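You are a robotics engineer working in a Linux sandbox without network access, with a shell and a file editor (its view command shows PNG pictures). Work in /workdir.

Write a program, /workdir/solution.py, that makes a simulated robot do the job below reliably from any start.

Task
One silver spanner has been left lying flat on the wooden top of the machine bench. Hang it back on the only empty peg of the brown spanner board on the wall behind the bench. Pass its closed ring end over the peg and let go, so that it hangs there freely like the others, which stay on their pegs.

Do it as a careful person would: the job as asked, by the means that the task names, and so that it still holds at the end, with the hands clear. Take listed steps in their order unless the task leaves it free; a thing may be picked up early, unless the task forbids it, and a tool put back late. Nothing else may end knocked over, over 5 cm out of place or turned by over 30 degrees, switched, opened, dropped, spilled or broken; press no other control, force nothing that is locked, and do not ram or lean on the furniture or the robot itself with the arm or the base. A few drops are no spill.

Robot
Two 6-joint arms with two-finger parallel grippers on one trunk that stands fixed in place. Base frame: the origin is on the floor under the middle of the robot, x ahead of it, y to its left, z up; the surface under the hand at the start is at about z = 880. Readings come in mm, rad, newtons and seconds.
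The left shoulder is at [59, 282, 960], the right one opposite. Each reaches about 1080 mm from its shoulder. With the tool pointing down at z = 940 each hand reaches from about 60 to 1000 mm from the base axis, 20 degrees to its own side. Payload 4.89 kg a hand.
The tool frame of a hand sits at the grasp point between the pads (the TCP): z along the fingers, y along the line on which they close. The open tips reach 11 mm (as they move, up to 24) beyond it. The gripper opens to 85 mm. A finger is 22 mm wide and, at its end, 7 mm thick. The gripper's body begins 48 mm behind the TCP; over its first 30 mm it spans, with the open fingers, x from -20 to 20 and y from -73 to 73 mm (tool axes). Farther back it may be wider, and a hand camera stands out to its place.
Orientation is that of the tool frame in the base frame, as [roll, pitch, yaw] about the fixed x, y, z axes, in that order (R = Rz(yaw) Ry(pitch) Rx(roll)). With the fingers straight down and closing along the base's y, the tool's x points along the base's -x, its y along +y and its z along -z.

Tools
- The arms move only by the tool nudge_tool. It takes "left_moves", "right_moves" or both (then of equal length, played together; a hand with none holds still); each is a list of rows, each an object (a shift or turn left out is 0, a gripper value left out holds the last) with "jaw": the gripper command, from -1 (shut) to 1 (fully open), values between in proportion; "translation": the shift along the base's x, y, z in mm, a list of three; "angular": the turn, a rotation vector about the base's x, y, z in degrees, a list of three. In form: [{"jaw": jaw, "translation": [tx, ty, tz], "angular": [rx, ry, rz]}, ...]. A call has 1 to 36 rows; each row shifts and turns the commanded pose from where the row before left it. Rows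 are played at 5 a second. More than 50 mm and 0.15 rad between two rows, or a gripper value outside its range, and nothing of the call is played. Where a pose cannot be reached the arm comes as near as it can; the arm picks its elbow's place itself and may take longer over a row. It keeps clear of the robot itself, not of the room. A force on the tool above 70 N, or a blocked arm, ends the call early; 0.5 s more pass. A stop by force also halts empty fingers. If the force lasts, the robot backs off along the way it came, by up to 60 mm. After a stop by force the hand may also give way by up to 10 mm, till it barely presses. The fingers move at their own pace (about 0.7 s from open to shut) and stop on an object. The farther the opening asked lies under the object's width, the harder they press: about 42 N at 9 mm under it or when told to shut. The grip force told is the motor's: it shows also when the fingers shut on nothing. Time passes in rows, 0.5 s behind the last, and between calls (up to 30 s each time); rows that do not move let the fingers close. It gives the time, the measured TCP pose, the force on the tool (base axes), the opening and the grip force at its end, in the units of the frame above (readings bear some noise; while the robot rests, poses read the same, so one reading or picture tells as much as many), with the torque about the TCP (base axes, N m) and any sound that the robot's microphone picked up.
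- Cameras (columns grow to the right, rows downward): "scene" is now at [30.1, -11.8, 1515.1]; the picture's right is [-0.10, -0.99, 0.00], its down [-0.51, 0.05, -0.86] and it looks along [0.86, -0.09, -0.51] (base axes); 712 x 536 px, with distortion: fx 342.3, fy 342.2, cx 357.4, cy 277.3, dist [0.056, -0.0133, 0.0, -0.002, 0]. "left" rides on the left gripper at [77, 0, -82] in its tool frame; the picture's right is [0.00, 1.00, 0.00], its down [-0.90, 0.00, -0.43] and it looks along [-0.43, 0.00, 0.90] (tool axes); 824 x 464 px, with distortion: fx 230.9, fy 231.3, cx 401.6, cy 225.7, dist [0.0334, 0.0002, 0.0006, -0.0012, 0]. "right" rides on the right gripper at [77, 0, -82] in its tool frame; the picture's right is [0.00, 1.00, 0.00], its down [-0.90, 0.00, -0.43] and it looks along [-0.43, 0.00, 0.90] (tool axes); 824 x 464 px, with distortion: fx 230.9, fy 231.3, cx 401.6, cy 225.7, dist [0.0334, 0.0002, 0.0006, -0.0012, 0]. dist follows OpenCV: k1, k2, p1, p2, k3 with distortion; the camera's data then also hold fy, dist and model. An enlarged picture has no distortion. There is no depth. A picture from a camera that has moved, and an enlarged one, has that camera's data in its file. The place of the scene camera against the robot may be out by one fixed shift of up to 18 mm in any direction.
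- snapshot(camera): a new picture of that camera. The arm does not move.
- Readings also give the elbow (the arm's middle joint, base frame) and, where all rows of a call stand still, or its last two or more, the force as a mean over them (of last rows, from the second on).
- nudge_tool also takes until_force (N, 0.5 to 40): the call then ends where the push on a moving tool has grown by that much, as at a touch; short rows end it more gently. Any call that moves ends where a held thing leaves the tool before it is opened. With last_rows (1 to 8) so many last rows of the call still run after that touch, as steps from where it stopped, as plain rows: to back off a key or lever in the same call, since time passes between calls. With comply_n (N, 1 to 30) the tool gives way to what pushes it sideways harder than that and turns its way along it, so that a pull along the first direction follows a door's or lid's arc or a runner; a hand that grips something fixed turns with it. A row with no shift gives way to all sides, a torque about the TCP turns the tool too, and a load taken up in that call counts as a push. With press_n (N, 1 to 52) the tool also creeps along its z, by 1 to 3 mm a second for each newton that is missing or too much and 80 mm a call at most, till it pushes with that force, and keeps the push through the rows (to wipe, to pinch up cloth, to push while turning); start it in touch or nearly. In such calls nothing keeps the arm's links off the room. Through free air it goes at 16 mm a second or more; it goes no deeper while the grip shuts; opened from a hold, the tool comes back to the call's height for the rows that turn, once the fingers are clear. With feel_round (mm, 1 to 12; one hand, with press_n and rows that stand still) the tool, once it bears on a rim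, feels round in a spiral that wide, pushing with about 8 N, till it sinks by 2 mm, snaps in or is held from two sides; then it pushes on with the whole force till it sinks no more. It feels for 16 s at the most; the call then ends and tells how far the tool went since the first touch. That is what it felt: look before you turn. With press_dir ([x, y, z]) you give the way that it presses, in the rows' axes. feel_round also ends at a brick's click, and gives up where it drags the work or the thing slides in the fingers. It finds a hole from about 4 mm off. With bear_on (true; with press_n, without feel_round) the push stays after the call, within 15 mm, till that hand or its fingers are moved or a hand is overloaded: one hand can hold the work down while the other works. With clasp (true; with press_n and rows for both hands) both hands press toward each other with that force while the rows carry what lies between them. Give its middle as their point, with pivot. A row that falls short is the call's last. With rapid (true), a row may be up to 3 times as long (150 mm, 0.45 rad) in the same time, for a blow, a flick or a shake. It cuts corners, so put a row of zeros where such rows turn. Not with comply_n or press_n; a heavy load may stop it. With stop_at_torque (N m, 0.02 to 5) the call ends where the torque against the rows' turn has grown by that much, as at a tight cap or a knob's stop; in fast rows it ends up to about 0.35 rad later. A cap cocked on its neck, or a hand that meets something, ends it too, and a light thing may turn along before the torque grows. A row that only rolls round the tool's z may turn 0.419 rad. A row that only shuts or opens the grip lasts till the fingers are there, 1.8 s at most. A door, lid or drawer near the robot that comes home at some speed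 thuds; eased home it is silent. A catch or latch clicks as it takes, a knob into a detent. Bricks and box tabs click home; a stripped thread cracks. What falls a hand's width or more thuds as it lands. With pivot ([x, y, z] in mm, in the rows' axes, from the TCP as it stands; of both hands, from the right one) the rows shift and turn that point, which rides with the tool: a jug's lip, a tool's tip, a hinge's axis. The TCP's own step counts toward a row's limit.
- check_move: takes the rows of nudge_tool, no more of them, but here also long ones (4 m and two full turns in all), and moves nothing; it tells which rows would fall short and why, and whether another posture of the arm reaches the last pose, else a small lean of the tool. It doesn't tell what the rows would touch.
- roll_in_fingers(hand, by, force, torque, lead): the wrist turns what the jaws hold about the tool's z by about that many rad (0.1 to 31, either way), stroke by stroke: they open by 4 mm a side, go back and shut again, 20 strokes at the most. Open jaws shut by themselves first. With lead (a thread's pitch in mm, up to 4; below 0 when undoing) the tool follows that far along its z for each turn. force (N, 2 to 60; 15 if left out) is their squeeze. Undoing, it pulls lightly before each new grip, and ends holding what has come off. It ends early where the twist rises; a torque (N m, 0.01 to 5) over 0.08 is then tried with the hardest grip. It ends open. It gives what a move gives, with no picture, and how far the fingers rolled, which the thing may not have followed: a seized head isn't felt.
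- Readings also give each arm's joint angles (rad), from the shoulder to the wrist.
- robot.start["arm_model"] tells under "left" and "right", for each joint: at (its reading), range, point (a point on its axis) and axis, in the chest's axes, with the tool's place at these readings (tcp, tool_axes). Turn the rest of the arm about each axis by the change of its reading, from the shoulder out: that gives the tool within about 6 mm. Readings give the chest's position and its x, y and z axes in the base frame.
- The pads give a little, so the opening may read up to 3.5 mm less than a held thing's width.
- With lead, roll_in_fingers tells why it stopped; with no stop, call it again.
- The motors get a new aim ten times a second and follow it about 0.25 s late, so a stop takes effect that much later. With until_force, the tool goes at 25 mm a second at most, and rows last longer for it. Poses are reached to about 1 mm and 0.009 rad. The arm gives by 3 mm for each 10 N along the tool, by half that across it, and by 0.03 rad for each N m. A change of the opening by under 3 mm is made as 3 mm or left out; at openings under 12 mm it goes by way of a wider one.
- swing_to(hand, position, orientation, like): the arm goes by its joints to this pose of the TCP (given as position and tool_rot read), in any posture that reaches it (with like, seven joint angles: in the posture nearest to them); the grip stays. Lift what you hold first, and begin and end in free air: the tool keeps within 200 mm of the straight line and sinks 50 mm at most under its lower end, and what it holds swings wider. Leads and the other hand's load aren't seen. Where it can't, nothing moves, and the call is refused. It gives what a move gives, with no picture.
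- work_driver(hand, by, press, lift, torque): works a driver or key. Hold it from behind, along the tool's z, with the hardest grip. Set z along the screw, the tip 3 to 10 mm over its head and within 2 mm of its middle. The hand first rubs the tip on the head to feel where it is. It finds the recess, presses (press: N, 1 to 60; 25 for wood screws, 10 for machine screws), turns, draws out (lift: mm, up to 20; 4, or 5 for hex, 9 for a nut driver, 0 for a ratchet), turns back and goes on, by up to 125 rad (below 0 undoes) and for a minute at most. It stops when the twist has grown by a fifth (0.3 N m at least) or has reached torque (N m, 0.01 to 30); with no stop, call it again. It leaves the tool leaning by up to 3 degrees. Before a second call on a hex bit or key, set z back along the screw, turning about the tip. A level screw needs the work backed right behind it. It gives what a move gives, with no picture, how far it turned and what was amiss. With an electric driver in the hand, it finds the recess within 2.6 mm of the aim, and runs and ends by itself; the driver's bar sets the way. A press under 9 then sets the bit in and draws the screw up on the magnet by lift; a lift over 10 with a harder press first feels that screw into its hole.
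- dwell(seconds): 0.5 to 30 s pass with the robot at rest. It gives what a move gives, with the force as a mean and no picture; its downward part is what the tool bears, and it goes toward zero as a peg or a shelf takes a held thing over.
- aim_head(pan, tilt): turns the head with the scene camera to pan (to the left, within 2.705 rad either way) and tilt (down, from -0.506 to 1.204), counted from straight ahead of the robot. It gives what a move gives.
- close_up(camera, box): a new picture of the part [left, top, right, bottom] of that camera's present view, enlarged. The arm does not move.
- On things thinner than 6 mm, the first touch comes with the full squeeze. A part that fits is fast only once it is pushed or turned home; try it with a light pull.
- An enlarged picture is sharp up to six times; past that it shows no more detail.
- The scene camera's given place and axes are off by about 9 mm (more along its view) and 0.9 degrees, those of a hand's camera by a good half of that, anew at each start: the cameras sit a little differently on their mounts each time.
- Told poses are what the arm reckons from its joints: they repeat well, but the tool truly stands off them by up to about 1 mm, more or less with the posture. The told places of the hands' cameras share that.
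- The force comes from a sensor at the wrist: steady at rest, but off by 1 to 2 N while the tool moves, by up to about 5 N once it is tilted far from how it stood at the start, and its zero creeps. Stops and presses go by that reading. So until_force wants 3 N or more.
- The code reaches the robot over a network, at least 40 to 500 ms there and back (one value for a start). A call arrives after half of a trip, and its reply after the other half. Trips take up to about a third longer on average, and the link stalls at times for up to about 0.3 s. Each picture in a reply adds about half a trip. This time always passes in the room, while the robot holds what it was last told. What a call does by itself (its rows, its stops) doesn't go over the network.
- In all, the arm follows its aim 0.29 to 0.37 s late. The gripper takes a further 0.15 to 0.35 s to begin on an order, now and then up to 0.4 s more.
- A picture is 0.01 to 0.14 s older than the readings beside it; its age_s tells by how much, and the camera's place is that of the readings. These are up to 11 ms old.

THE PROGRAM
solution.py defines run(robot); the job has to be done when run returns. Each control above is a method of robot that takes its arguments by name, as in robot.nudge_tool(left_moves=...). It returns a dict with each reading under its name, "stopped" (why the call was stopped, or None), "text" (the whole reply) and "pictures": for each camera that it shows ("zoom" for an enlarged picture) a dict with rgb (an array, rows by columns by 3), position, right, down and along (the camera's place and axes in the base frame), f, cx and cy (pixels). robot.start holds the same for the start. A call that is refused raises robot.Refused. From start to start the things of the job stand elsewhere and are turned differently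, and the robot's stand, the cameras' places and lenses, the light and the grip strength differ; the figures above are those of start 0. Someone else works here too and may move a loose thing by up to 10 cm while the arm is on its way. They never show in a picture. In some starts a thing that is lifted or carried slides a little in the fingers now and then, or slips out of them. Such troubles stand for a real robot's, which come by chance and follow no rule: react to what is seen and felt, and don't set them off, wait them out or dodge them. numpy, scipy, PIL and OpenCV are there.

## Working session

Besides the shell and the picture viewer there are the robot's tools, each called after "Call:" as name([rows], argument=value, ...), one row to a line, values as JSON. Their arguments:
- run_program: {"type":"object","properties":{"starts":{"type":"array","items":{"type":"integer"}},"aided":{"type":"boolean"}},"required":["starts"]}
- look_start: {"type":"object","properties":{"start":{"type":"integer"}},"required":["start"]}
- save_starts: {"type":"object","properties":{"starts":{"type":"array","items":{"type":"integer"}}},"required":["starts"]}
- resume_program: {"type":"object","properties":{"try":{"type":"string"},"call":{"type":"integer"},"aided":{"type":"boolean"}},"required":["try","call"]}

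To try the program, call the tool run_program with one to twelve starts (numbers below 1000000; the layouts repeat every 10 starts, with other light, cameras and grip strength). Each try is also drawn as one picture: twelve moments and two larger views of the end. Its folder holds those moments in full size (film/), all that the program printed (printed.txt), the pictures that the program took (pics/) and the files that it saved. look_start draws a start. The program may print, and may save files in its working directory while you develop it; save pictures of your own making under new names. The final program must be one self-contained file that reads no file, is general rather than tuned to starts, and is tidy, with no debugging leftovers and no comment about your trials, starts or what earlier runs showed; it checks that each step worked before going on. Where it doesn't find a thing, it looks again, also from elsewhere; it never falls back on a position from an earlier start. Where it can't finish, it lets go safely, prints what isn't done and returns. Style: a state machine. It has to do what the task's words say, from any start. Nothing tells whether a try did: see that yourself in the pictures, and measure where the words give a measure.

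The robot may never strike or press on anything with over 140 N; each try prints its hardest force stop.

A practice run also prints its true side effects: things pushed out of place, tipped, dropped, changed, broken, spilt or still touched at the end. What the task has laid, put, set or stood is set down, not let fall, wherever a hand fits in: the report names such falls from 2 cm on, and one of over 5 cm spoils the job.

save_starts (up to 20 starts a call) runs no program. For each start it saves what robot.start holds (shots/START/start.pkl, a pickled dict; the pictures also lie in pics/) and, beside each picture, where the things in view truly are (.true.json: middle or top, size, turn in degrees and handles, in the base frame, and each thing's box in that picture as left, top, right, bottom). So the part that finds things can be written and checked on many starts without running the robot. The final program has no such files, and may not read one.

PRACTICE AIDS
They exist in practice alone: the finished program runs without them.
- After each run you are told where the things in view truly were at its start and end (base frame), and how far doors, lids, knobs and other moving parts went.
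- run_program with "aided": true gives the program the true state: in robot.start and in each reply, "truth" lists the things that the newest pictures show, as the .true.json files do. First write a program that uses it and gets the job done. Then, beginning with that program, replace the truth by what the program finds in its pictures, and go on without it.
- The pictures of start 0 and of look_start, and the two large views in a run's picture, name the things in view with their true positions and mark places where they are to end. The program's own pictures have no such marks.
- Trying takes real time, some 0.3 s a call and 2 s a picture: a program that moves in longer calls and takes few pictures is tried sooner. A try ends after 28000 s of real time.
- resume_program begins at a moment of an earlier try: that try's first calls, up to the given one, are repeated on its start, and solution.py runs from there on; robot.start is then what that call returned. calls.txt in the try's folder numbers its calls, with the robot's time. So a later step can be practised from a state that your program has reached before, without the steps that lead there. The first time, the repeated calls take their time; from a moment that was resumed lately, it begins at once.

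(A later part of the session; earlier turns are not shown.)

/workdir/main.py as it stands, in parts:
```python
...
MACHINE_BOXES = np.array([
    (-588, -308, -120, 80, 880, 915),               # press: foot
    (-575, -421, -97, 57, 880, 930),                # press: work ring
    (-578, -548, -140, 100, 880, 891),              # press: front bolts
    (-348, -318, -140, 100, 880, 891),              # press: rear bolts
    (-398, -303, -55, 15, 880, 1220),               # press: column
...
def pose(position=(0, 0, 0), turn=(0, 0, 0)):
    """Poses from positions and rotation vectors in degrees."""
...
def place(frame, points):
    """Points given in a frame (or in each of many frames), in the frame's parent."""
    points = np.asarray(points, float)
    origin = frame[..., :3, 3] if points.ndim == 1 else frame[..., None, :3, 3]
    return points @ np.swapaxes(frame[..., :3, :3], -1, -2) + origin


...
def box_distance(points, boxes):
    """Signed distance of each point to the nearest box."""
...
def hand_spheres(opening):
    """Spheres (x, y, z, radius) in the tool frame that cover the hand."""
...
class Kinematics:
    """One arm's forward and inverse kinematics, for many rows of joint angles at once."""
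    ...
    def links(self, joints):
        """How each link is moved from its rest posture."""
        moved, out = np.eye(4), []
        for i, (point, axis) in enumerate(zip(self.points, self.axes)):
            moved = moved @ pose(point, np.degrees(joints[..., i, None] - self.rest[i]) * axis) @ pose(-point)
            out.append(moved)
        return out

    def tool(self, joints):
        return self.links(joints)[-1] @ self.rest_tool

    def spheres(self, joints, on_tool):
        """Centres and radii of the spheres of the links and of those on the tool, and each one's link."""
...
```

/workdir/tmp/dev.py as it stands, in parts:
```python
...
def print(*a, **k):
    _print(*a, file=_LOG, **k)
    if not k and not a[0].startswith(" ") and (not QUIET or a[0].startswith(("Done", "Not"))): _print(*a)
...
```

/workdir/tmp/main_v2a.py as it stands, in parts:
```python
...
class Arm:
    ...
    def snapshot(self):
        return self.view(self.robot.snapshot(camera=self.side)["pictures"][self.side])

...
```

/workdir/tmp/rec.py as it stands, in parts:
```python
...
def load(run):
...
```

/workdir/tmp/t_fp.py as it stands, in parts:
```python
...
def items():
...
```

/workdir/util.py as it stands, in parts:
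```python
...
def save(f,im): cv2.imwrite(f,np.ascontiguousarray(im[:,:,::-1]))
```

```bash
cd /workdir; md5sum main.py solution.py; cat tmp/dev.py; echo ------; cat tmp/mk.sh; echo -----; cat tmp/slide.py
```

```text
37312b1e56ad320cc6f3450aff53afeb  main.py
37312b1e56ad320cc6f3450aff53afeb  solution.py


# ======================= development only
import time as _time, functools as _ft
_LOG = open("log.txt", "w", buffering=1)
QUIET = False
_print = print
def print(*a, **k):
    _print(*a, file=_LOG, **k)
    if not k and not a[0].startswith(" ") and (not QUIET or a[0].startswith(("Done", "Not"))): _print(*a)
np.set_printoptions(suppress=True, linewidth=200, precision=2)
def _log(cls, name, show):
    f = getattr(cls, name) if cls else globals()[name]
    @_ft.wraps(f)
    def g(*a, **k):
        t = _time.process_time()
        r = f(*a, **k)
        m = show(r, *a)
        if m is not None: print("   ", name, m, "(%.1fs)" % (_time.process_time() - t))
        return r
    setattr(cls, name, g) if cls else globals().__setitem__(name, g)
def _deg(p): return np.degrees(difference(np.eye(4), p)[1]).round(1)
def _sp(s): return None if s is None else f"{place(s, SPANNER_MIDDLE).round(1)} x{s[:3,0].round(2)} roll {np.degrees(np.arcsin(s[2,1])):.0f}"
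def _state(name):
    f = getattr(Job, name)
    @_ft.wraps(f)
    def g(self):
        print(name.upper(), end=" ")
        return f(self)
    setattr(Job, name, g)
for _n in "start_search inspect reach_down take lift drag lay_down carry aim thread release verify recover finish".split(): _state(_n)
_log(Arm, "calibrate", lambda r, a: f"{r} {a.mount[:3,3].round(1)} {_deg(a.mount)}")
_log(Job, "read_board", lambda r, j: f"{j.bench[:2,3].round(1)} {_deg(j.bench)[2]} peg {j.peg}")
_log(None, "detect_spanner", lambda r, v, s, b: f"{len(v)} {s.round()} -> " + ("None" if not r[0] else f"{r[0]:.2f} {_sp(r[1])}"))
_log(None, "at_rest", lambda r, v, s: f"{len(v)} {_sp(s)} {np.array(list(SPANNER.clarity(v, s).values()))}")
_log(None, "plan_grasp", lambda r, a, *x: f"bench {a.bench[:2,3].round(1)} " + ("None" if r is None else f"{r.held[:3,3].round(1)} {_deg(r.held)} {r.opening:.1f}"))
_log(None, "plan_drag", lambda r, *x: "None" if r is None else f"{r.tool[:3,3].round()} z{r.tool[:3,2].round(2)} x{r.tool[:3,0].round(2)} {r.shift.round()}")
_log(None, "meet", lambda r, *x: f"{r[0].round(1)} {r[1]:.2f}")
_log(Job, "recover", lambda r, j: None if j.hung else f"tool {j.arm.tool[:3,3].round()} w {j.arm.opening} last {None if j.last_seen is None else j.last_seen.round()}")
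_log(Arm, "route", lambda r, a, *x: None if a.held is None else " ".join(f"{a.kinematics.tool(q)[:3,3].round()} z{a.kinematics.tool(q)[2,2]:.2f}" for q in r))
_log(Job, "measure_held", lambda r, j: f"{r:.1f} {j.arm.held[:3,3].round(1)} {_deg(j.arm.held)}")
import pickle as _pk
_REC, _truth = [], {}
def _dump(kind, views, **k):
    _REC.append(dict(kind=kind, views=[(v.pose, v.finger_line) for v in views], truth=_truth.get("s"), **k))
    _pk.dump(_REC, open("rec.pkl", "wb"))
_vr = Job.views_round
def _views_round(self, middle, reach, *a):
    views = _vr(self, middle, reach, *a)
    _dump("round", views, middle=middle, reach=reach, guess=self.spanner, bench=self.bench, mount=self.arm.mount,
          wood=self.wood_warmth, peg_tip=self.peg_tip, failures=list(self.failures))
    return views
Job.views_round = _views_round
------
#!/bin/bash
# mk.sh SEED FROM TO DROPS
cd /workdir; (cat main.py tmp/dev.py; echo "SEED=$1; WHEN=($2,$3)"; sed "s/\"left\": 3/\"left\": $4/" tmp/stress.py) > solution.py; python3 -c "import solution"; rm -f log.txt
-----

# let the spanner slide to its ring before the peg, several times, and watch the laying down
QUIET = True
_n = {"left": 4}
_aim = Job.aim
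@_ft.wraps(_aim)
def _a(self):
    if _n["left"] <= 0: return _aim(self)
    _n["left"] -= 1
    print("    FORCED SLIDE")
    self.arm.read(self.robot.nudge_tool(right_moves=[{"jaw": -0.65}, {}, {}, {"jaw": -1}, {}, {}, {}, {}]))
    return self.carry
Job.aim = _a
_tta = Arm.travel_to_any
def _t2(self, tools, room=None, rise=0.0):
    r = _tta(self, tools, room, rise)
    if r and room == 2 and self.held is not None:
        keep = self.held.copy(); JOB.measure_held(); self.held = keep
    return r
Arm.travel_to_any = _t2
def run(robot):
    global JOB
    JOB = Job(robot); JOB.run()
```

```bash
cd /workdir; for r in 027_start9757 027_start7595 027_start6464; do echo == $r; awk '{if($4=="dwell" && NR>3){print "dwell call",$1,"t",$2, "| prev durations:", a3-a4, a2-a3, a1-a2} a4=a3; a3=a2; a2=a1; a1=$2}' runs/$r/calls.txt; done; ls runs/027_start9757/pics | wc -l; ls runs/027_start9757/pics | head
```

```text
== 027_start9757
dwell call 45 t 112.2 | prev durations: 3.4 2.3 6.9
dwell call 79 t 204.1 | prev durations: 3.3 2.1 2.7
dwell call 111 t 291.4 | prev durations: 3.2 2.1 2.8
dwell call 144 t 384.1 | prev durations: 3.4 2.1 2.8
dwell call 175 t 473.2 | prev durations: 3.3 2.1 2.5
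dwell call 210 t 567.6 | prev durations: 3.1 2.1 2.5
dwell call 243 t 657.4 | prev durations: 2.2 4 3.9
dwell call 274 t 750.7 | prev durations: 3.3 2.3 5.9
dwell call 305 t 837.4 | prev durations: 3.1 2.1 4.3
dwell call 336 t 924.1 | prev durations: 3.5 2.1 5.1
dwell call 365 t 1005.8 | prev durations: 3.3 2.1 2.3
dwell call 395 t 1090.7 | prev durations: 3.4 2.1 3.4
dwell call 450 t 1232.1 | prev durations: 3.8 7.2 0
== 027_start7595
dwell call 39 t 101.6 | prev durations: 3.5 2.2 4.2
dwell call 71 t 193.3 | prev durations: 3.4 2.4 6.9
dwell call 101 t 281.9 | prev durations: 3.7 2.4 4.5
dwell call 130 t 369.5 | prev durations: 3.7 2.4 5.4
dwell call 161 t 459.8 | prev durations: 3.7 2.4 3
dwell call 193 t 551.8 | prev durations: 3.7 2.2 2.7
dwell call 223 t 641.9 | prev durations: 3.2 2.2 4.3
dwell call 255 t 733.8 | prev durations: 3.7 2.2 3.1
dwell call 306 t 878.6 | prev durations: 4 7.2 0.2
== 027_start6464
dwell call 37 t 95.2 | prev durations: 3 2.2 2.6
dwell call 71 t 188.7 | prev durations: 3.4 2.3 5.9
dwell call 119 t 317.4 | prev durations: 4 7.1 0.1
288
000_left.json
000_left.png
000_right.json
000_right.png
000_scene.json
000_scene.png
001_zoom.json
001_zoom.png
004_zoom.json
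004_zoom.png
```

```bash
cd /workdir; cp main.py tmp/main_v5_final10of10.py
cat > solution.py <<'EOF'
import numpy as np, time
def sp(r):
    for t in r.get("truth", []):
        if t.get("name") == "spanner":
            return np.array(t["middle"])
def show(tag, robot, r):
    s = robot.snapshot(camera="right")
    m = sp(s)
    p = np.array(r["right_position"])
    print(tag, "t", r["clock"], "tcp", p, "w", r["right_grip_width"], "F", r["right_grip_force"], "rel", None if m is None else (m - p).round(1), r["stopped"])
def run(robot):
    r = robot.start
    show("start", robot, r)
    for i in range(14):
        r = robot.nudge_tool(right_moves=[{"translation": [0, 0, 4]}] * 2 + [{}])
        show("up", robot, r)
        if r["right_grip_width"] < 5: return
EOF
```

```text
(no output)
```

Call:
resume_program(try="027_start9757", call=77, aided=true)

```text
start 9757: the program crashed; ended at 200 s after 1 calls; force stops 0; side effects: sonic lid is still touched; wall spanner is still touched; picture: runs/028_start9757/film.png
truly, at the start (base frame, mm): spanner middle [365.0, -50.0, 883.0], turned 90.0 degrees; seventh spanner peg top [963.0, -115.0, 1547.0], turned -90.0 degrees; ultrasonic bath lid middle [538.0, -400.0, 1078.0], turned to -0.0 degrees (shut 0.0, open 100.0); arbor press ram middle [490.0, 80.0, 1175.0], slid to 0.0 (shut 0.0, open 78.0); drill quill middle [510.0, 580.0, 1253.0], slid to -0.0 (shut 0.0, open 70.0); drill guard middle [445.0, 580.0, 1215.0], turned to 0.0 degrees (shut 0.0, open 110.0); arbor press lever middle [612.0, 12.0, 1342.0], turned to 0.0 degrees (shut 0.0, open 124.0); ultrasonic bath switch middle [424.0, -280.0, 919.0], turned to -25.0 degrees (shut -25.0, open 25.0); drill feed lever middle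 [529.0, 495.0, 1475.0], turned to -0.0 degrees (shut 0.0, open 100.0); ultrasonic timer dial middle [429.0, -345.0, 920.0], turned to 0.0 degrees (shut 0.0, open 60.0); cream case bearing middle [421.0, -120.0, 958.0], slid to 0.0 (shut 0.0, open 10.0); ultrasonic start button middle [432.0, -410.0, 935.0], slid to -0.0 (shut 0.0, open 5.0); drilled mounting plate middle [480.0, 380.0, 886.0], turned 78.0 degrees; crankcase half middle [421.0, -120.0, 917.0], turned 90.0 degrees; shop rag middle [728.0, 342.0, 881.0], its own corners [[827.0, 238.0, 881.0], [833.0, 436.0, 881.0], [634.0, 442.0, 881.0], [628.0, 245.0, 881.0]], 100% lying open; greasy bearing middle [350.0, -500.0, 885.0], turned 90.0 degrees
truly, at the end (base frame, mm): spanner middle [582.0, -102.0, 883.0], turned -43.0 degrees; seventh spanner peg top [963.0, -115.0, 1547.0], turned -90.0 degrees; crankcase half middle [421.0, -120.0, 917.0], turned 90.0 degrees; cream case bearing middle [421.0, -120.0, 958.0], slid to 0.0 (shut 0.0, open 10.0); arbor press ram middle [490.0, 80.0, 1175.0], slid to 0.0 (shut 0.0, open 78.0); ultrasonic bath switch middle [424.0, -280.0, 919.0], turned to -25.0 degrees (shut -25.0, open 25.0); ultrasonic timer dial middle [429.0, -345.0, 920.0], turned to 0.0 degrees (shut 0.0, open 60.0); drill quill middle [510.0, 580.0, 1253.0], slid to -0.0 (shut 0.0, open 70.0); drill guard middle [445.0, 580.0, 1215.0], turned to 0.0 degrees (shut 0.0, open 110.0); arbor press lever middle [612.0, 12.0, 1342.0], turned to 0.0 degrees (shut 0.0, open 124.0); drill feed lever middle [529.0, 495.0, 1475.0], turned to -0.0 degrees (shut 0.0, open 100.0); ultrasonic start button middle [432.0, -410.0, 935.0], slid to -0.0 (shut 0.0, open 5.0); ultrasonic bath lid middle [538.0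, -400.0, 1078.0], turned to -0.0 degrees (shut 0.0, open 100.0); bearings drawer middle [500.0, 200.0, 748.0], slid to 0.0 (shut 0.0, open 336.0); drilled mounting plate middle [480.0, 380.0, 886.0], turned 78.0 degrees; shop rag middle [728.0, 342.0, 881.0], its own corners [[827.0, 238.0, 881.0], [833.0, 436.0, 881.0], [634.0, 442.0, 881.0], [628.0, 245.0, 881.0]], 100% lying open
truly, parts that move: ultrasonic bath lid turns from 0 (shut) to 100 (open) degrees: -0 at the start, -0 to -0 on the way, -0 at the end; arbor press ram slides from 0 (shut) to 78 (open) mm: 0 at the start, 0 to 0 on the way, 0 at the end; drill quill slides from 0 (shut) to 70 (open) mm: -0 at the start, -0 to -0 on the way, -0 at the end; drill guard turns from 0 (shut) to 110 (open) degrees: 0 at the start, 0 to 0 on the way, 0 at the end; arbor press lever turns from 0 (shut) to 124 (open) degrees: 0 at the start, 0 to 0 on the way, 0 at the end; ultrasonic bath switch turns from -25 (shut) to 25 (open) degrees: -25 at the start, -25 to -25 on the way, -25 at the end; drill feed lever turns from 0 (shut) to 100 (open) degrees: -0 at the start, -0 to -0 on the way, -0 at the end; ultrasonic timer dial turns from 0 (shut) to 60 (open) degrees: 0 at the start, 0 to 0 on the way, 0 at the end
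Traceback (most recent call last):
  File "solution.py", line 13, in run
    show("start", robot, r)
    ~~~~^^^^^^^^^^^^^^^^^^^
  File "solution.py", line 8, in show
    m = sp(s)
  File "solution.py", line 5, in sp
    return np.array(t["middle"])
                    ~^^^^^^^^^^
KeyError: 'middle'
```

View /workdir/runs/028_start9757/film.png

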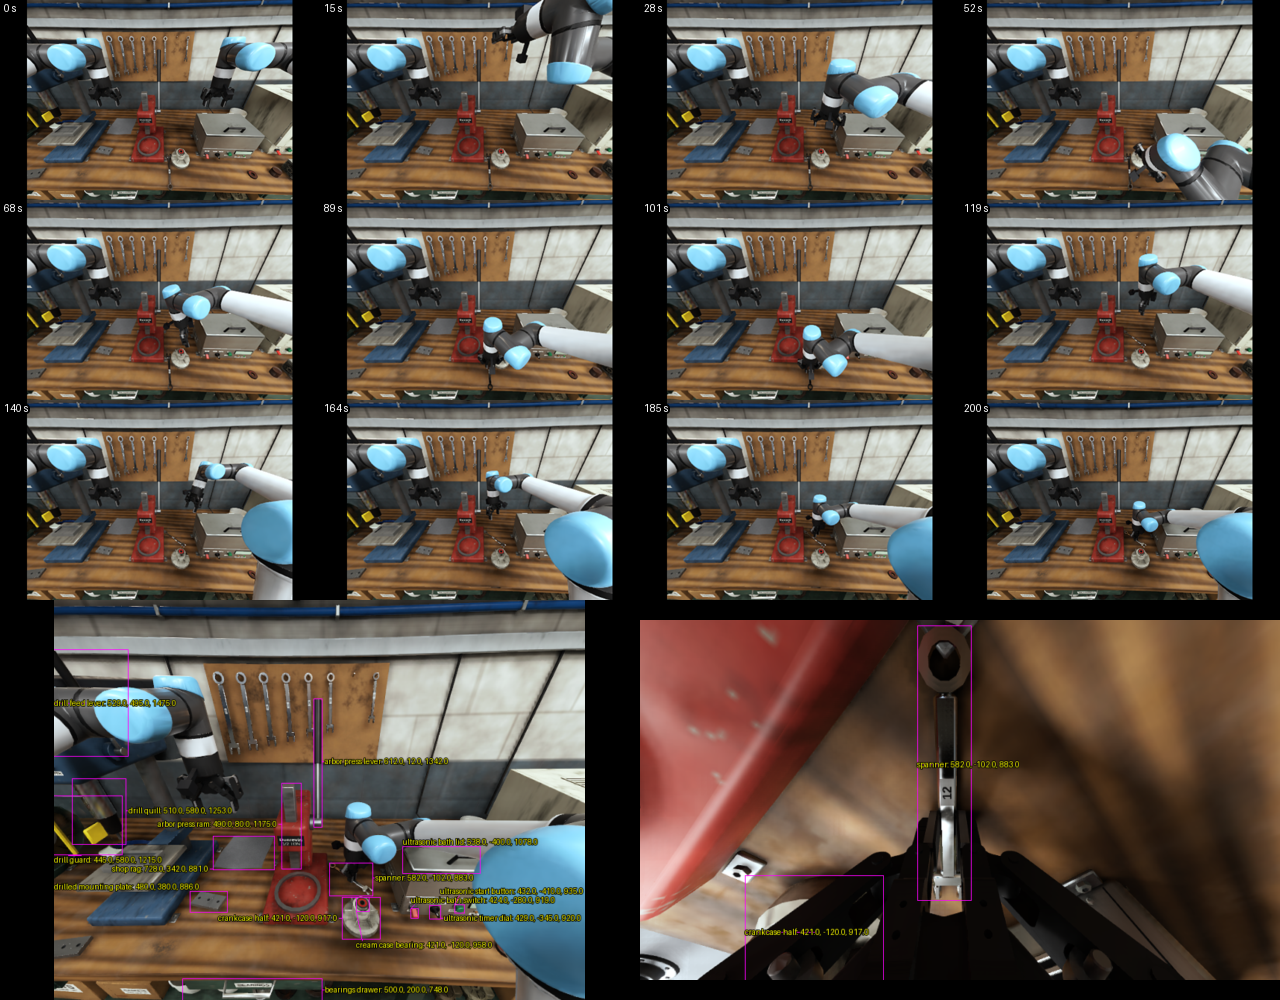

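```bash
cd /workdir; cp main.py solution.py; ls runs/028_start9757 runs/028_start9757/film runs/028_start9757/pics | tail -30; python -c "
import json; d=json.load(open('shots/0/pics/000_scene.true.json')) if False else None
import glob; f=glob.glob('shots/*/pics/*scene.true.json')[0]; print(f); d=json.load(open(f)); print(json.dumps(d)[:2500])"
```

```text
runs/028_start9757:
calls.txt
film
film.png
pics
printed.txt
solution.py

runs/028_start9757/film:
00_0s.png
01_15s.png
02_28s.png
03_52s.png
04_68s.png
05_89s.png
06_101s.png
07_119s.png
08_140s.png
09_164s.png
10_185s.png
11_200s.png

runs/028_start9757/pics:
100_right.json
100_right.png
shots/3/pics/000_scene.true.json
{"time_s": 0.0, "things": [{"name": "spanner", "centre": [373.0, 0.0, 883.0], "size": [28.0, 192.0, 7.0], "yaw": 90.0, "tilt": 0, "foot_top_z": [879.0, 887.0], "box": [387, 440, 408, 557]}, {"name": "seventh spanner peg", "top": [963.0, -65.0, 1547.0], "size": [6.0, 50.0], "yaw": -90.0}, {"name": "arbor press ram", "centre": [490.0, 130.0, 1175.0], "moves": "slides", "axis": [0.0, 0.0, -1.0], "now": 0.0, "shut_open": [0.0, 78.0], "box": [330, 254, 352, 380]}, {"name": "ultrasonic bath lid", "centre": [538.0, -350.0, 1078.0], "handles": [[452.0, -350.0, 1121.0]], "moves": "turns", "axis": [0.0, 1.0, 0.0], "pivot": [643.0, -350.0, 1082.0], "now": -0.0, "shut_open": [0.0, 100.0], "box": [499, 333, 731, 443]}, {"name": "arbor press lever", "centre": [612.0, 62.0, 1342.0], "handles": [[644.0, 62.0, 1412.0]], "moves": "turns", "axis": [0.0, -1.0, 0.0], "pivot": [535.0, 62.0, 1170.0], "now": 0.0, "shut_open": [0.0, 124.0], "box": [374, 133, 401, 322]}, {"name": "ultrasonic start button", "centre": [432.0, -360.0, 935.0], "handles": [[424.0, -360.0, 935.0]], "moves": "slides", "axis": [1.0, 0.0, 0.0], "now":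 -0.0, "shut_open": [0.0, 5.0], "box": [597, 476, 616, 491]}, {"name": "ultrasonic timer dial", "centre": [429.0, -295.0, 920.0], "handles": [[423.0, -295.0, 920.0]], "moves": "turns", "axis": [1.0, 0.0, 0.0], "pivot": [440.0, -295.0, 920.0], "now": 0.0, "shut_open": [0.0, 60.0], "box": [552, 471, 571, 493]}, {"name": "ultrasonic bath switch", "centre": [424.0, -230.0, 919.0], "handles": [[417.0, -230.0, 916.0]], "moves": "turns", "axis": [0.0, 1.0, 0.0], "pivot": [437.0, -230.0, 925.0], "now": -25.0, "shut_open": [-25.0, 25.0], "box": [519, 469, 531, 486]}, {"name": "drill quill", "centre": [510.0, 630.0, 1253.0], "moves": "slides", "axis": [0.0, 0.0, -1.0], "now": -0.0, "shut_open": [0.0, 70.0], "box": [72, 231, 129, 317]}, {"name": "drill guard", "centre": [445.0, 630.0, 1215.0], "handles": [[422.0, 580.0, 1210.0]], "moves": "turns", "axis": [0.0, 0.0, -1.0], "pivot": [447.0, 688.0, 1180.0], "now": 0.0, "shut_open": [0.0, 110.0], "box": [16, 243, 118, 331]}, {"name": "cream case bearing", "centre": [429.0, -70.0, 958.0], "moves": "slides", "axis": [0.0, 0.0, -1.0], "now": 0.0, "shut_open": [0.0, 10.0], "box": [429, 433, 449, 456]}, {"name": "drill feed lever", "centre": [529.0, 545.0, 1475.0], "handles": [[519.0, 545.0, 1523.0]], "moves": "turns", "axis": [0.0, -1.0, 0.0], "pivot": [550.0, 545.0, 1370.0], "now": -0.0, "shut_open": [0.0, 100.0], "box": [49, 6
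```

```bash
cd /workdir
cat > solution.py <<'EOF'
import numpy as np, time, pickle
def sp(r):
    for t in r.get("truth", []):
        if t.get("name") == "spanner":
            return np.array(t["centre"])
def show(tag, robot, r):
    s = robot.snapshot(camera="right")
    m = sp(s)
    p = np.array(r["right_position"])
    print(tag, "t", r["clock"], "tcp", p, "w", r["right_grip_width"], "F", r["right_grip_force"], r["right_contact_force"], "rel", None if m is None else (m - p).round(1), r["stopped"])
def run(robot):
    r = robot.start
    print({k: v for k, v in r.items() if k.startswith("right_")})
    show("start", robot, r)
    for i in range(12):
        r = robot.nudge_tool(right_moves=[{"translation": [0, 0, 4]}] * 2 + [{}])
        show("up", robot, r)
        if r["right_grip_width"] < 5: return
EOF
```

```text
(no output)
```

Call:
resume_program(try="027_start9757", call=77, aided=true)

```text
start 9757: the program ran to its end; ended at 211 s after 17 calls; force stops 0; side effects: none; picture: runs/029_start9757/film.png
truly, at the start (base frame, mm): spanner middle [365.0, -50.0, 883.0], turned 90.0 degrees; seventh spanner peg top [963.0, -115.0, 1547.0], turned -90.0 degrees; ultrasonic bath lid middle [538.0, -400.0, 1078.0], turned to -0.0 degrees (shut 0.0, open 100.0); arbor press ram middle [490.0, 80.0, 1175.0], slid to 0.0 (shut 0.0, open 78.0); drill quill middle [510.0, 580.0, 1253.0], slid to -0.0 (shut 0.0, open 70.0); drill guard middle [445.0, 580.0, 1215.0], turned to 0.0 degrees (shut 0.0, open 110.0); arbor press lever middle [612.0, 12.0, 1342.0], turned to 0.0 degrees (shut 0.0, open 124.0); ultrasonic bath switch middle [424.0, -280.0, 919.0], turned to -25.0 degrees (shut -25.0, open 25.0); drill feed lever middle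 [529.0, 495.0, 1475.0], turned to -0.0 degrees (shut 0.0, open 100.0); ultrasonic timer dial middle [429.0, -345.0, 920.0], turned to 0.0 degrees (shut 0.0, open 60.0); cream case bearing middle [421.0, -120.0, 958.0], slid to 0.0 (shut 0.0, open 10.0); ultrasonic start button middle [432.0, -410.0, 935.0], slid to -0.0 (shut 0.0, open 5.0); drilled mounting plate middle [480.0, 380.0, 886.0], turned 78.0 degrees; crankcase half middle [421.0, -120.0, 917.0], turned 90.0 degrees; shop rag middle [728.0, 342.0, 881.0], its own corners [[827.0, 238.0, 881.0], [833.0, 436.0, 881.0], [634.0, 442.0, 881.0], [628.0, 245.0, 881.0]], 100% lying open; greasy bearing middle [350.0, -500.0, 885.0], turned 90.0 degrees
truly, at the end (base frame, mm): spanner middle [586.0, -106.0, 883.0], turned -40.0 degrees; seventh spanner peg top [963.0, -115.0, 1547.0], turned -90.0 degrees; cream case bearing middle [421.0, -120.0, 958.0], slid to 0.0 (shut 0.0, open 10.0); crankcase half middle [421.0, -120.0, 917.0], turned 90.0 degrees; arbor press ram middle [490.0, 80.0, 1175.0], slid to 0.0 (shut 0.0, open 78.0); ultrasonic bath switch middle [424.0, -280.0, 919.0], turned to -25.0 degrees (shut -25.0, open 25.0); ultrasonic timer dial middle [429.0, -345.0, 920.0], turned to 0.0 degrees (shut 0.0, open 60.0); drill quill middle [510.0, 580.0, 1253.0], slid to -0.0 (shut 0.0, open 70.0); drill guard middle [445.0, 580.0, 1215.0], turned to 0.0 degrees (shut 0.0, open 110.0); arbor press lever middle [612.0, 12.0, 1342.0], turned to 0.0 degrees (shut 0.0, open 124.0); ultrasonic bath lid middle [538.0, -400.0, 1078.0], turned to -0.0 degrees (shut 0.0, open 100.0); drill feed lever middle [529.0, 495.0, 1475.0], turned to -0.0 degrees (shut 0.0, open 100.0); ultrasonic start button middle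 [432.0, -410.0, 935.0], slid to -0.0 (shut 0.0, open 5.0); drilled mounting plate middle [480.0, 380.0, 886.0], turned 78.0 degrees; bearings drawer middle [500.0, 200.0, 748.0], slid to 0.0 (shut 0.0, open 336.0); shop rag middle [728.0, 342.0, 881.0], its own corners [[827.0, 238.0, 881.0], [833.0, 436.0, 881.0], [634.0, 442.0, 881.0], [628.0, 245.0, 881.0]], 100% lying open
truly, parts that move: ultrasonic bath lid turns from 0 (shut) to 100 (open) degrees: -0 at the start, -0 to -0 on the way, -0 at the end; arbor press ram slides from 0 (shut) to 78 (open) mm: 0 at the start, 0 to 0 on the way, 0 at the end; drill quill slides from 0 (shut) to 70 (open) mm: -0 at the start, -0 to -0 on the way, -0 at the end; drill guard turns from 0 (shut) to 110 (open) degrees: 0 at the start, 0 to 0 on the way, 0 at the end; arbor press lever turns from 0 (shut) to 124 (open) degrees: 0 at the start, 0 to 0 on the way, 0 at the end; ultrasonic bath switch turns from -25 (shut) to 25 (open) degrees: -25 at the start, -25 to -25 on the way, -25 at the end; drill feed lever turns from 0 (shut) to 100 (open) degrees: -0 at the start, -0 to -0 on the way, -0 at the end; ultrasonic timer dial turns from 0 (shut) to 60 (open) degrees: 0 at the start, 0 to 0 on the way, 0 at the end
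{'right_position': [573.5, -111.2, 904.4], 'right_tool_rot': [3.142, 0.0, 0.822], 'right_contact_force': [-0.6, -0.4, 1.8], 'right_mean force': [-0.38, -0.38, 1.5], 'right_ft_torque': [0.04, 0.0, -0.01], 'right_grip_width': 12.9, 'right_grip_force': 33.0, 'right_joint angles': [0.316, 0.368, 0.0, 1.768, 2.138, 1.571, 2.635], 'right_elbow': [203.0, -366.0, 1357.0]}
start t 199.8 tcp [ 573.5 -111.2  904.4] w 12.9 F 33.0 [-0.6, -0.4, 1.8] rel [  8.5   9.2 -21.4] None
up t 201.2 tcp [ 573.4 -111.5  911.9] w 12.9 F 32.8 [0.4, -0.9, -0.7] rel [  8.6   9.5 -20.9] None
up t 202.6 tcp [ 573.3 -111.2  919.4] w 12.9 F 32.7 [1.1, 0.2, -0.5] rel [  8.7   8.2 -21.4] None
up t 204.1 tcp [ 573.3 -111.5  927.8] w 12.9 F 32.8 [0.6, -0.2, -0.8] rel [  8.7   9.5 -20.8] None
up t 205.5 tcp [ 573.6 -111.2  935.9] w 12.9 F 32.6 [0.6, -0.8, -0.5] rel [  8.4   9.2 -20.9] None
up t 206.9 tcp [ 573.  -111.3  944.1] w 12.9 F 32.8 [0.3, -0.3, -0.3] rel [  9.    9.3 -21.1] None
up t 208.3 tcp [ 573.4 -111.2  951.5] w 12.9 F 33.0 [0.4, -0.4, -0.5] rel [  8.6   9.2 -21.5] None
up t 209.7 tcp [ 573.3 -111.3  959.9] w 12.9 F 32.9 [0.4, -0.9, -0.3] rel [  8.7   9.3 -20.9] None
up t 210.9 tcp [ 573.  -111.4  967.5] w 0.0 F 26.4 [0.7, -0.5, 0.0] rel [ 13.    5.4 -84.5] stopped in row 3 (right hand): the held thing left the tool; the commanded pose is now the measured one
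```

```bash
cd /workdir; cp main.py solution.py; cat > tmp/t_lid.py <<'EOF'
import sys, pickle, numpy as np
sys.path.insert(0,'/workdir')
from main import *
np.set_printoptions(suppress=True, precision=1, linewidth=200)
start = pickle.load(open('/workdir/shots/7/start.pkl','rb'))
k = Kinematics(start,'right')
q = np.array([0.316,0.368,1.768,2.138,1.571,2.635])
print('tool', k.tool(q)[:3,3], 'points', k.points, sep='\n')
L = k.links(q)
print('joint points now'); 
for l,p,a in zip(L,k.points,k.axes): print(place(l,p), l[:3,:3]@a)
bench = pose((988,100,0))
c,r,link = k.spheres(q, hand_spheres(12.9))
ob = place(np.linalg.inv(bench), c)
d = box_distance(ob, MACHINE_BOXES[8:13]) - r
for i in np.argsort(d)[:10]: print(link[i], c[i], r[i], round(d[i],1))
EOF
python tmp/t_lid.py; ls shots; cat runs/028_start9757/pics/100_right.json | head -c 600
```

```text
tool
[ 573.9 -111.1  904.8]
points
[[  60.1 -420.   960. ]
 [  58.9 -282.   960. ]
 [  32.  -413.2 1384.1]
 [ 414.1 -410.  1471.7]
 [ 413.  -283.  1471.7]
 [ 513.  -282.1 1371.7]]
joint points now
[  60.1 -420.   960. ] [0. 0. 1.]
[  17.2 -288.8  960. ] [-0.3  1.   0. ]
[ 203.2 -365.8 1356.6] [-0.3  1.   0. ]
[ 517.9 -263.  1146.6] [ 0.3 -1.  -0. ]
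[ 478.4 -142.3 1146.6] [-1.  -0.3 -0. ]
[ 573.6 -111.1 1046.8] [ 0.  0. -1.]
2 [ 517.9 -263.  1146.6] 50.0 10.6
2 [ 525.7 -286.7 1146.6] 46.0 14.6
2 [ 515.6 -255.8 1146.6] 46.0 14.6
2 [ 505.5 -225.  1146.6] 46.0 17.9
2 [ 478.6 -275.8 1172.9] 50.0 25.2
2 [ 439.2 -288.7 1199.1] 50.0 34.9
2 [ 399.9 -301.5 1225.4] 50.0 59.8
3 [ 454.7 -150.  1146.6] 45.0 67.6
3 [ 484.4 -140.3 1146.6] 45.0 76.0
5 [ 614.4 -158.4  979.9] 7.5 79.1
0
1
10
11
12
13
14
15
16
17
18
19
2
25
3
35
4
45
5
55
6
65
7
75
8
85
9
95
{"position": [625.7, -55.3, 985.5], "right": [0.7319, -0.6814, 0.0023], "down": [-0.616, -0.6602, 0.4297], "along": [-0.2913, -0.3159, -0.903], "f": 230.9, "cx": 401.6, "cy": 225.7, "fy": 231.3, "dist": [0.0334, 0.0002, 0.0006, -0.0012, 0], "model": "radial", "age_s": 0.016}
```

```bash
cd /workdir; python -c "
from PIL import Image
im=Image.open('runs/028_start9757/film/11_200s.png'); print(im.size)
w,h=im.size
im.crop((int(w*0.5),int(h*0.42),int(w*0.92),int(h*0.85))).resize((1200,920),Image.LANCZOS).save('tmp/lid_crop.png')"
```

```text
(640, 400)
```

View /workdir/tmp/lid_crop.png

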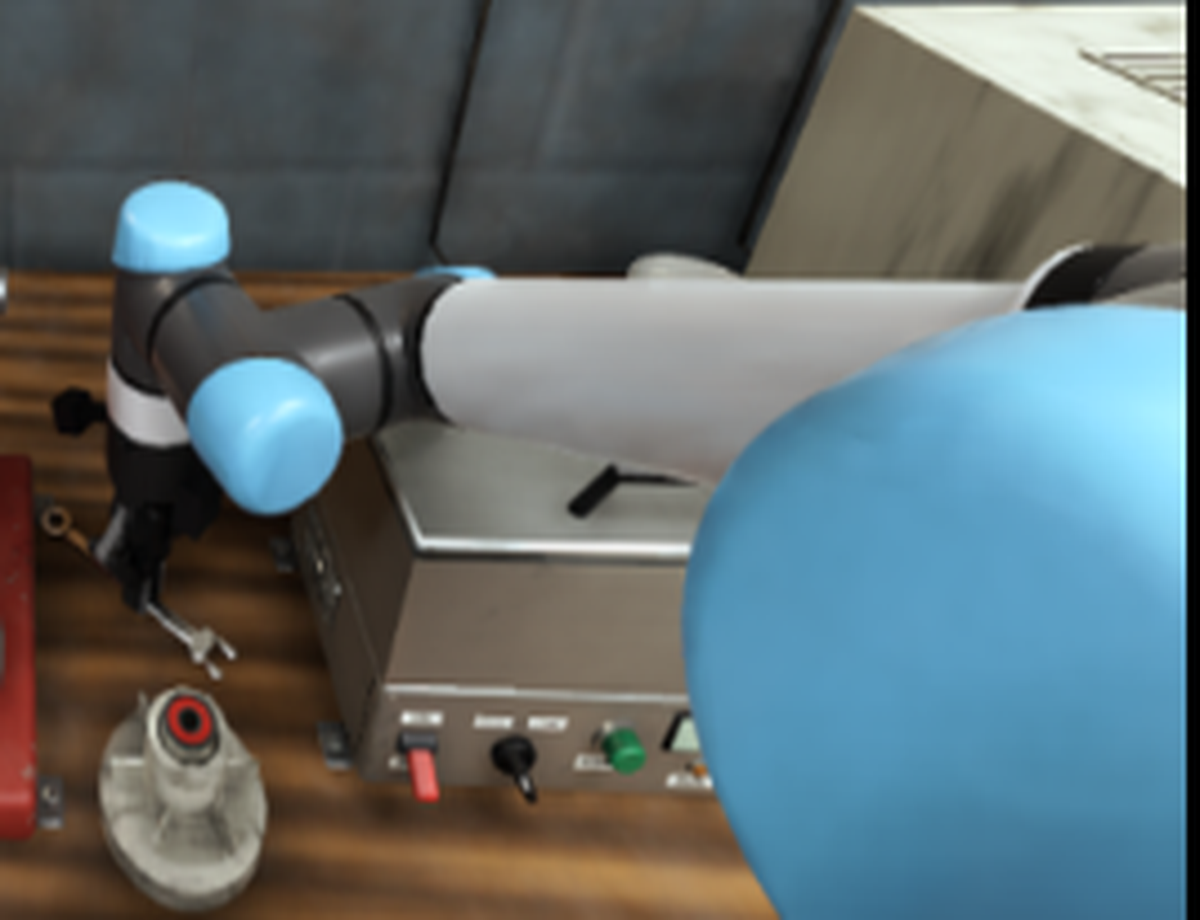

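```bash
cd /workdir
cat > solution.py <<'EOF'
def run(robot):
    r = robot.nudge_tool(right_moves=[{"translation": [0, 0, 2]}] * 2 + [{}, {}])
    print(r["right_position"], r["right_joint angles"])
EOF
```

```text
(no output)
```

Call:
resume_program(try="027_start9757", call=77, aided=true)

```text
start 9757: the program ran to its end; ended at 201 s after 1 calls; force stops 0; side effects: wall spanner is still touched; picture: runs/030_start9757/film.png
truly, at the start (base frame, mm): spanner middle [365.0, -50.0, 883.0], turned 90.0 degrees; seventh spanner peg top [963.0, -115.0, 1547.0], turned -90.0 degrees; ultrasonic bath lid middle [538.0, -400.0, 1078.0], turned to -0.0 degrees (shut 0.0, open 100.0); arbor press ram middle [490.0, 80.0, 1175.0], slid to 0.0 (shut 0.0, open 78.0); drill quill middle [510.0, 580.0, 1253.0], slid to -0.0 (shut 0.0, open 70.0); drill guard middle [445.0, 580.0, 1215.0], turned to 0.0 degrees (shut 0.0, open 110.0); arbor press lever middle [612.0, 12.0, 1342.0], turned to 0.0 degrees (shut 0.0, open 124.0); ultrasonic bath switch middle [424.0, -280.0, 919.0], turned to -25.0 degrees (shut -25.0, open 25.0); drill feed lever middle [529.0, 495.0, 1475.0], turned to -0.0 degrees (shut 0.0, open 100.0); ultrasonic timer dial middle [429.0, -345.0, 920.0], turned to 0.0 degrees (shut 0.0, open 60.0); cream case bearing middle [421.0, -120.0, 958.0], slid to 0.0 (shut 0.0, open 10.0); ultrasonic start button middle [432.0, -410.0, 935.0], slid to -0.0 (shut 0.0, open 5.0); drilled mounting plate middle [480.0, 380.0, 886.0], turned 78.0 degrees; crankcase half middle [421.0, -120.0, 917.0], turned 90.0 degrees; shop rag middle [728.0, 342.0, 881.0], its own corners [[827.0, 238.0, 881.0], [833.0, 436.0, 881.0], [634.0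, 442.0, 881.0], [628.0, 245.0, 881.0]], 100% lying open; greasy bearing middle [350.0, -500.0, 885.0], turned 90.0 degrees
truly, at the end (base frame, mm): spanner middle [582.0, -103.0, 886.0], turned -43.0 degrees; seventh spanner peg top [963.0, -115.0, 1547.0], turned -90.0 degrees; crankcase half middle [421.0, -120.0, 917.0], turned 90.0 degrees; cream case bearing middle [421.0, -120.0, 958.0], slid to 0.0 (shut 0.0, open 10.0); arbor press ram middle [490.0, 80.0, 1175.0], slid to 0.0 (shut 0.0, open 78.0); ultrasonic bath switch middle [424.0, -280.0, 919.0], turned to -25.0 degrees (shut -25.0, open 25.0); ultrasonic timer dial middle [429.0, -345.0, 920.0], turned to 0.0 degrees (shut 0.0, open 60.0); drill quill middle [510.0, 580.0, 1253.0], slid to -0.0 (shut 0.0, open 70.0); drill guard middle [445.0, 580.0, 1215.0], turned to 0.0 degrees (shut 0.0, open 110.0); arbor press lever middle [612.0, 12.0, 1342.0], turned to 0.0 degrees (shut 0.0, open 124.0); drill feed lever middle [529.0, 495.0, 1475.0], turned to -0.0 degrees (shut 0.0, open 100.0); ultrasonic start button middle [432.0, -410.0, 935.0], slid to -0.0 (shut 0.0, open 5.0); ultrasonic bath lid middle [538.0, -400.0, 1078.0], turned to -0.0 degrees (shut 0.0, open 100.0); bearings drawer middle [500.0, 200.0, 748.0], slid to 0.0 (shut 0.0, open 336.0); drilled mounting plate middle [480.0, 380.0, 886.0], turned 78.0 degrees; shop rag middle [728.0, 342.0, 881.0], its own corners [[827.0, 238.0, 881.0], [833.0, 436.0, 881.0], [634.0, 442.0, 881.0], [628.0, 245.0, 881.0]], 100% lying open
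truly, parts that move: ultrasonic bath lid turns from 0 (shut) to 100 (open) degrees: -0 at the start, -0 to -0 on the way, -0 at the end; arbor press ram slides from 0 (shut) to 78 (open) mm: 0 at the start, 0 to 0 on the way, 0 at the end; drill quill slides from 0 (shut) to 70 (open) mm: -0 at the start, -0 to -0 on the way, -0 at the end; drill guard turns from 0 (shut) to 110 (open) degrees: 0 at the start, 0 to 0 on the way, 0 at the end; arbor press lever turns from 0 (shut) to 124 (open) degrees: 0 at the start, 0 to 0 on the way, 0 at the end; ultrasonic bath switch turns from -25 (shut) to 25 (open) degrees: -25 at the start, -25 to -25 on the way, -25 at the end; drill feed lever turns from 0 (shut) to 100 (open) degrees: -0 at the start, -0 to -0 on the way, -0 at the end; ultrasonic timer dial turns from 0 (shut) to 60 (open) degrees: 0 at the start, 0 to 0 on the way, 0 at the end
[573.3, -111.5, 907.6] [0.316, 0.363, 0.0, 1.766, 2.129, 1.571, 2.635]
```

```bash
cd /workdir
cat > solution.py <<'EOF'
def run(robot):
    r = robot.nudge_tool(right_moves=[{"jaw": -0.5}, {}, {}, {}, {}])
    r = robot.nudge_tool(right_moves=[{"translation": [0, 0, 0.75]}] * 2 + [{}, {}])
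    print(r["right_position"], r["right_joint angles"], r["right_grip_width"])
EOF
```

```text
(no output)
```

Call:
resume_program(try="027_start9757", call=77, aided=true)

```text
start 9757: the program ran to its end; ended at 203 s after 2 calls; force stops 0; side effects: none; picture: runs/031_start9757/film.png
truly, at the start (base frame, mm): spanner middle [365.0, -50.0, 883.0], turned 90.0 degrees; seventh spanner peg top [963.0, -115.0, 1547.0], turned -90.0 degrees; ultrasonic bath lid middle [538.0, -400.0, 1078.0], turned to -0.0 degrees (shut 0.0, open 100.0); arbor press ram middle [490.0, 80.0, 1175.0], slid to 0.0 (shut 0.0, open 78.0); drill quill middle [510.0, 580.0, 1253.0], slid to -0.0 (shut 0.0, open 70.0); drill guard middle [445.0, 580.0, 1215.0], turned to 0.0 degrees (shut 0.0, open 110.0); arbor press lever middle [612.0, 12.0, 1342.0], turned to 0.0 degrees (shut 0.0, open 124.0); ultrasonic bath switch middle [424.0, -280.0, 919.0], turned to -25.0 degrees (shut -25.0, open 25.0); drill feed lever middle [529.0, 495.0, 1475.0], turned to -0.0 degrees (shut 0.0, open 100.0); ultrasonic timer dial middle [429.0, -345.0, 920.0], turned to 0.0 degrees (shut 0.0, open 60.0); cream case bearing middle [421.0, -120.0, 958.0], slid to 0.0 (shut 0.0, open 10.0); ultrasonic start button middle [432.0, -410.0, 935.0], slid to -0.0 (shut 0.0, open 5.0); drilled mounting plate middle [480.0, 380.0, 886.0], turned 78.0 degrees; crankcase half middle [421.0, -120.0, 917.0], turned 90.0 degrees; shop rag middle [728.0, 342.0, 881.0], its own corners [[827.0, 238.0, 881.0], [833.0, 436.0, 881.0], [634.0, 442.0, 881.0], [628.0, 245.0, 881.0]], 100% lying open; greasy bearing middle [350.0, -500.0, 885.0], turned 90.0 degrees
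truly, at the end (base frame, mm): spanner middle [582.0, -102.0, 883.0], turned -43.0 degrees; seventh spanner peg top [963.0, -115.0, 1547.0], turned -90.0 degrees; crankcase half middle [421.0, -120.0, 917.0], turned 90.0 degrees; cream case bearing middle [421.0, -120.0, 958.0], slid to 0.0 (shut 0.0, open 10.0); arbor press ram middle [490.0, 80.0, 1175.0], slid to 0.0 (shut 0.0, open 78.0); ultrasonic bath switch middle [424.0, -280.0, 919.0], turned to -25.0 degrees (shut -25.0, open 25.0); ultrasonic timer dial middle [429.0, -345.0, 920.0], turned to 0.0 degrees (shut 0.0, open 60.0); drill quill middle [510.0, 580.0, 1253.0], slid to -0.0 (shut 0.0, open 70.0); drill guard middle [445.0, 580.0, 1215.0], turned to 0.0 degrees (shut 0.0, open 110.0); arbor press lever middle [612.0, 12.0, 1342.0], turned to 0.0 degrees (shut 0.0, open 124.0); drill feed lever middle [529.0, 495.0, 1475.0], turned to -0.0 degrees (shut 0.0, open 100.0); ultrasonic start button middle [432.0, -410.0, 935.0], slid to -0.0 (shut 0.0, open 5.0); ultrasonic bath lid middle [538.0, -400.0, 1078.0], turned to -0.0 degrees (shut 0.0, open 100.0); bearings drawer middle [500.0, 200.0, 748.0], slid to 0.0 (shut 0.0, open 336.0); drilled mounting plate middle [480.0, 380.0, 886.0], turned 78.0 degrees; shop rag middle [728.0, 342.0, 881.0], its own corners [[827.0, 238.0, 881.0], [833.0, 436.0, 881.0], [634.0, 442.0, 881.0], [628.0, 245.0, 881.0]], 100% lying open
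truly, parts that move: ultrasonic bath lid turns from 0 (shut) to 100 (open) degrees: -0 at the start, -0 to -0 on the way, -0 at the end; arbor press ram slides from 0 (shut) to 78 (open) mm: 0 at the start, 0 to 0 on the way, 0 at the end; drill quill slides from 0 (shut) to 70 (open) mm: -0 at the start, -0 to -0 on the way, -0 at the end; drill guard turns from 0 (shut) to 110 (open) degrees: 0 at the start, 0 to 0 on the way, 0 at the end; arbor press lever turns from 0 (shut) to 124 (open) degrees: 0 at the start, 0 to 0 on the way, 0 at the end; ultrasonic bath switch turns from -25 (shut) to 25 (open) degrees: -25 at the start, -25 to -25 on the way, -25 at the end; drill feed lever turns from 0 (shut) to 100 (open) degrees: -0 at the start, -0 to -0 on the way, -0 at the end; ultrasonic timer dial turns from 0 (shut) to 60 (open) degrees: 0 at the start, 0 to 0 on the way, 0 at the end
[573.1, -111.3, 905.5] [0.316, 0.367, 0.0, 1.768, 2.135, 1.571, 2.635] 21.3
```

```bash
cd /workdir
cat > solution.py <<'EOF'
import pickle
def run(robot):
    out = []
    def shot(cam, r):
        p = robot.snapshot(camera=cam)["pictures"][cam]
        out.append((cam, p, r["right_joint angles"], r["left_joint angles"]))
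    # the left hand turns its camera toward the right arm
    r = robot.nudge_tool(left_moves=[{"translation": [-6, -2, 14]}] * 10 + [{}, {}])
    r = robot.nudge_tool(left_moves=[{"angular": [0, 0, -6]}] * 15 + [{}, {}])
    r = robot.nudge_tool(left_moves=[{"angular": [-6, 0, 0]}] * 13 + [{}, {}])
    shot("left", r)
    r = robot.nudge_tool(right_moves=[{"translation": [-3, 4, 8], "angular": [0, -6, 0]}] * 14 + [{}, {}])
    shot("left", r)
    robot.aim_head(pan=-0.7, tilt=0.3)
    shot("scene", r)
    robot.aim_head(pan=0.7, tilt=0.2)
    shot("scene", r)
    pickle.dump(out, open("arm.pkl", "wb"))
EOF
```

```text
(no output)
```

Call:
run_program(starts=[7], aided=true)

```text
start 7: the program ran to its end; ended at 23 s after 10 calls; force stops 0; side effects: none; picture: runs/032_start7/film.png
truly, at the start (base frame, mm): spanner middle [365.0, -50.0, 883.0], turned 90.0 degrees; seventh spanner peg top [963.0, -115.0, 1547.0], turned -90.0 degrees; ultrasonic bath lid middle [538.0, -400.0, 1078.0], turned to -0.0 degrees (shut 0.0, open 100.0); arbor press ram middle [490.0, 80.0, 1175.0], slid to 0.0 (shut 0.0, open 78.0); drill quill middle [510.0, 580.0, 1253.0], slid to -0.0 (shut 0.0, open 70.0); drill guard middle [445.0, 580.0, 1215.0], turned to 0.0 degrees (shut 0.0, open 110.0); arbor press lever middle [612.0, 12.0, 1342.0], turned to 0.0 degrees (shut 0.0, open 124.0); ultrasonic bath switch middle [424.0, -280.0, 919.0], turned to -25.0 degrees (shut -25.0, open 25.0); ultrasonic timer dial middle [429.0, -345.0, 920.0], turned to 0.0 degrees (shut 0.0, open 60.0); cream case bearing middle [421.0, -120.0, 958.0], slid to 0.0 (shut 0.0, open 10.0); ultrasonic start button middle [432.0, -410.0, 935.0], slid to -0.0 (shut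 0.0, open 5.0); drilled mounting plate middle [480.0, 380.0, 886.0], turned 78.0 degrees; crankcase half middle [421.0, -120.0, 917.0], turned 90.0 degrees; shop rag middle [728.0, 342.0, 881.0], its own corners [[827.0, 238.0, 881.0], [833.0, 436.0, 881.0], [634.0, 442.0, 881.0], [628.0, 245.0, 881.0]], 100% lying open; greasy bearing middle [350.0, -500.0, 885.0], turned 90.0 degrees
truly, at the end (base frame, mm): spanner middle [365.0, -50.0, 883.0], turned 90.0 degrees; seventh spanner peg top [963.0, -115.0, 1547.0], turned -90.0 degrees; arbor press ram middle [490.0, 80.0, 1175.0], slid to 0.0 (shut 0.0, open 78.0); drill feed lever middle [529.0, 495.0, 1475.0], turned to -0.0 degrees (shut 0.0, open 100.0); arbor press lever middle [612.0, 12.0, 1342.0], turned to 0.0 degrees (shut 0.0, open 124.0); ultrasonic bath lid middle [538.0, -400.0, 1078.0], turned to -0.0 degrees (shut 0.0, open 100.0); drill press switch middle [434.0, 605.0, 1374.0], turned to -25.0 degrees (shut -25.0, open 25.0); drill quill middle [510.0, 580.0, 1253.0], slid to -0.0 (shut 0.0, open 70.0); drill guard middle [445.0, 580.0, 1215.0], turned to 0.0 degrees (shut 0.0, open 110.0); cream case bearing middle [421.0, -120.0, 958.0], slid to 0.0 (shut 0.0, open 10.0); ultrasonic bath switch middle [424.0, -280.0, 919.0], turned to -25.0 degrees (shut -25.0, open 25.0); ultrasonic timer dial middle [429.0, -345.0, 920.0], turned to 0.0 degrees (shut 0.0, open 60.0); ultrasonic start button middle [432.0, -410.0, 935.0], slid to -0.0 (shut 0.0, open 5.0)
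truly, parts that move: ultrasonic bath lid turns from 0 (shut) to 100 (open) degrees: -0 at the start, -0 to -0 on the way, -0 at the end; arbor press ram slides from 0 (shut) to 78 (open) mm: 0 at the start, 0 to 0 on the way, 0 at the end; drill quill slides from 0 (shut) to 70 (open) mm: -0 at the start, -0 to -0 on the way, -0 at the end; drill guard turns from 0 (shut) to 110 (open) degrees: 0 at the start, 0 to 0 on the way, 0 at the end; arbor press lever turns from 0 (shut) to 124 (open) degrees: 0 at the start, 0 to 0 on the way, 0 at the end; ultrasonic bath switch turns from -25 (shut) to 25 (open) degrees: -25 at the start, -25 to -25 on the way, -25 at the end; ultrasonic timer dial turns from 0 (shut) to 60 (open) degrees: 0 at the start, 0 to 0 on the way, 0 at the end; cream case bearing slides from 0 (shut) to 10 (open) mm: 0 at the start, 0 to 0 on the way, 0 at the end
```

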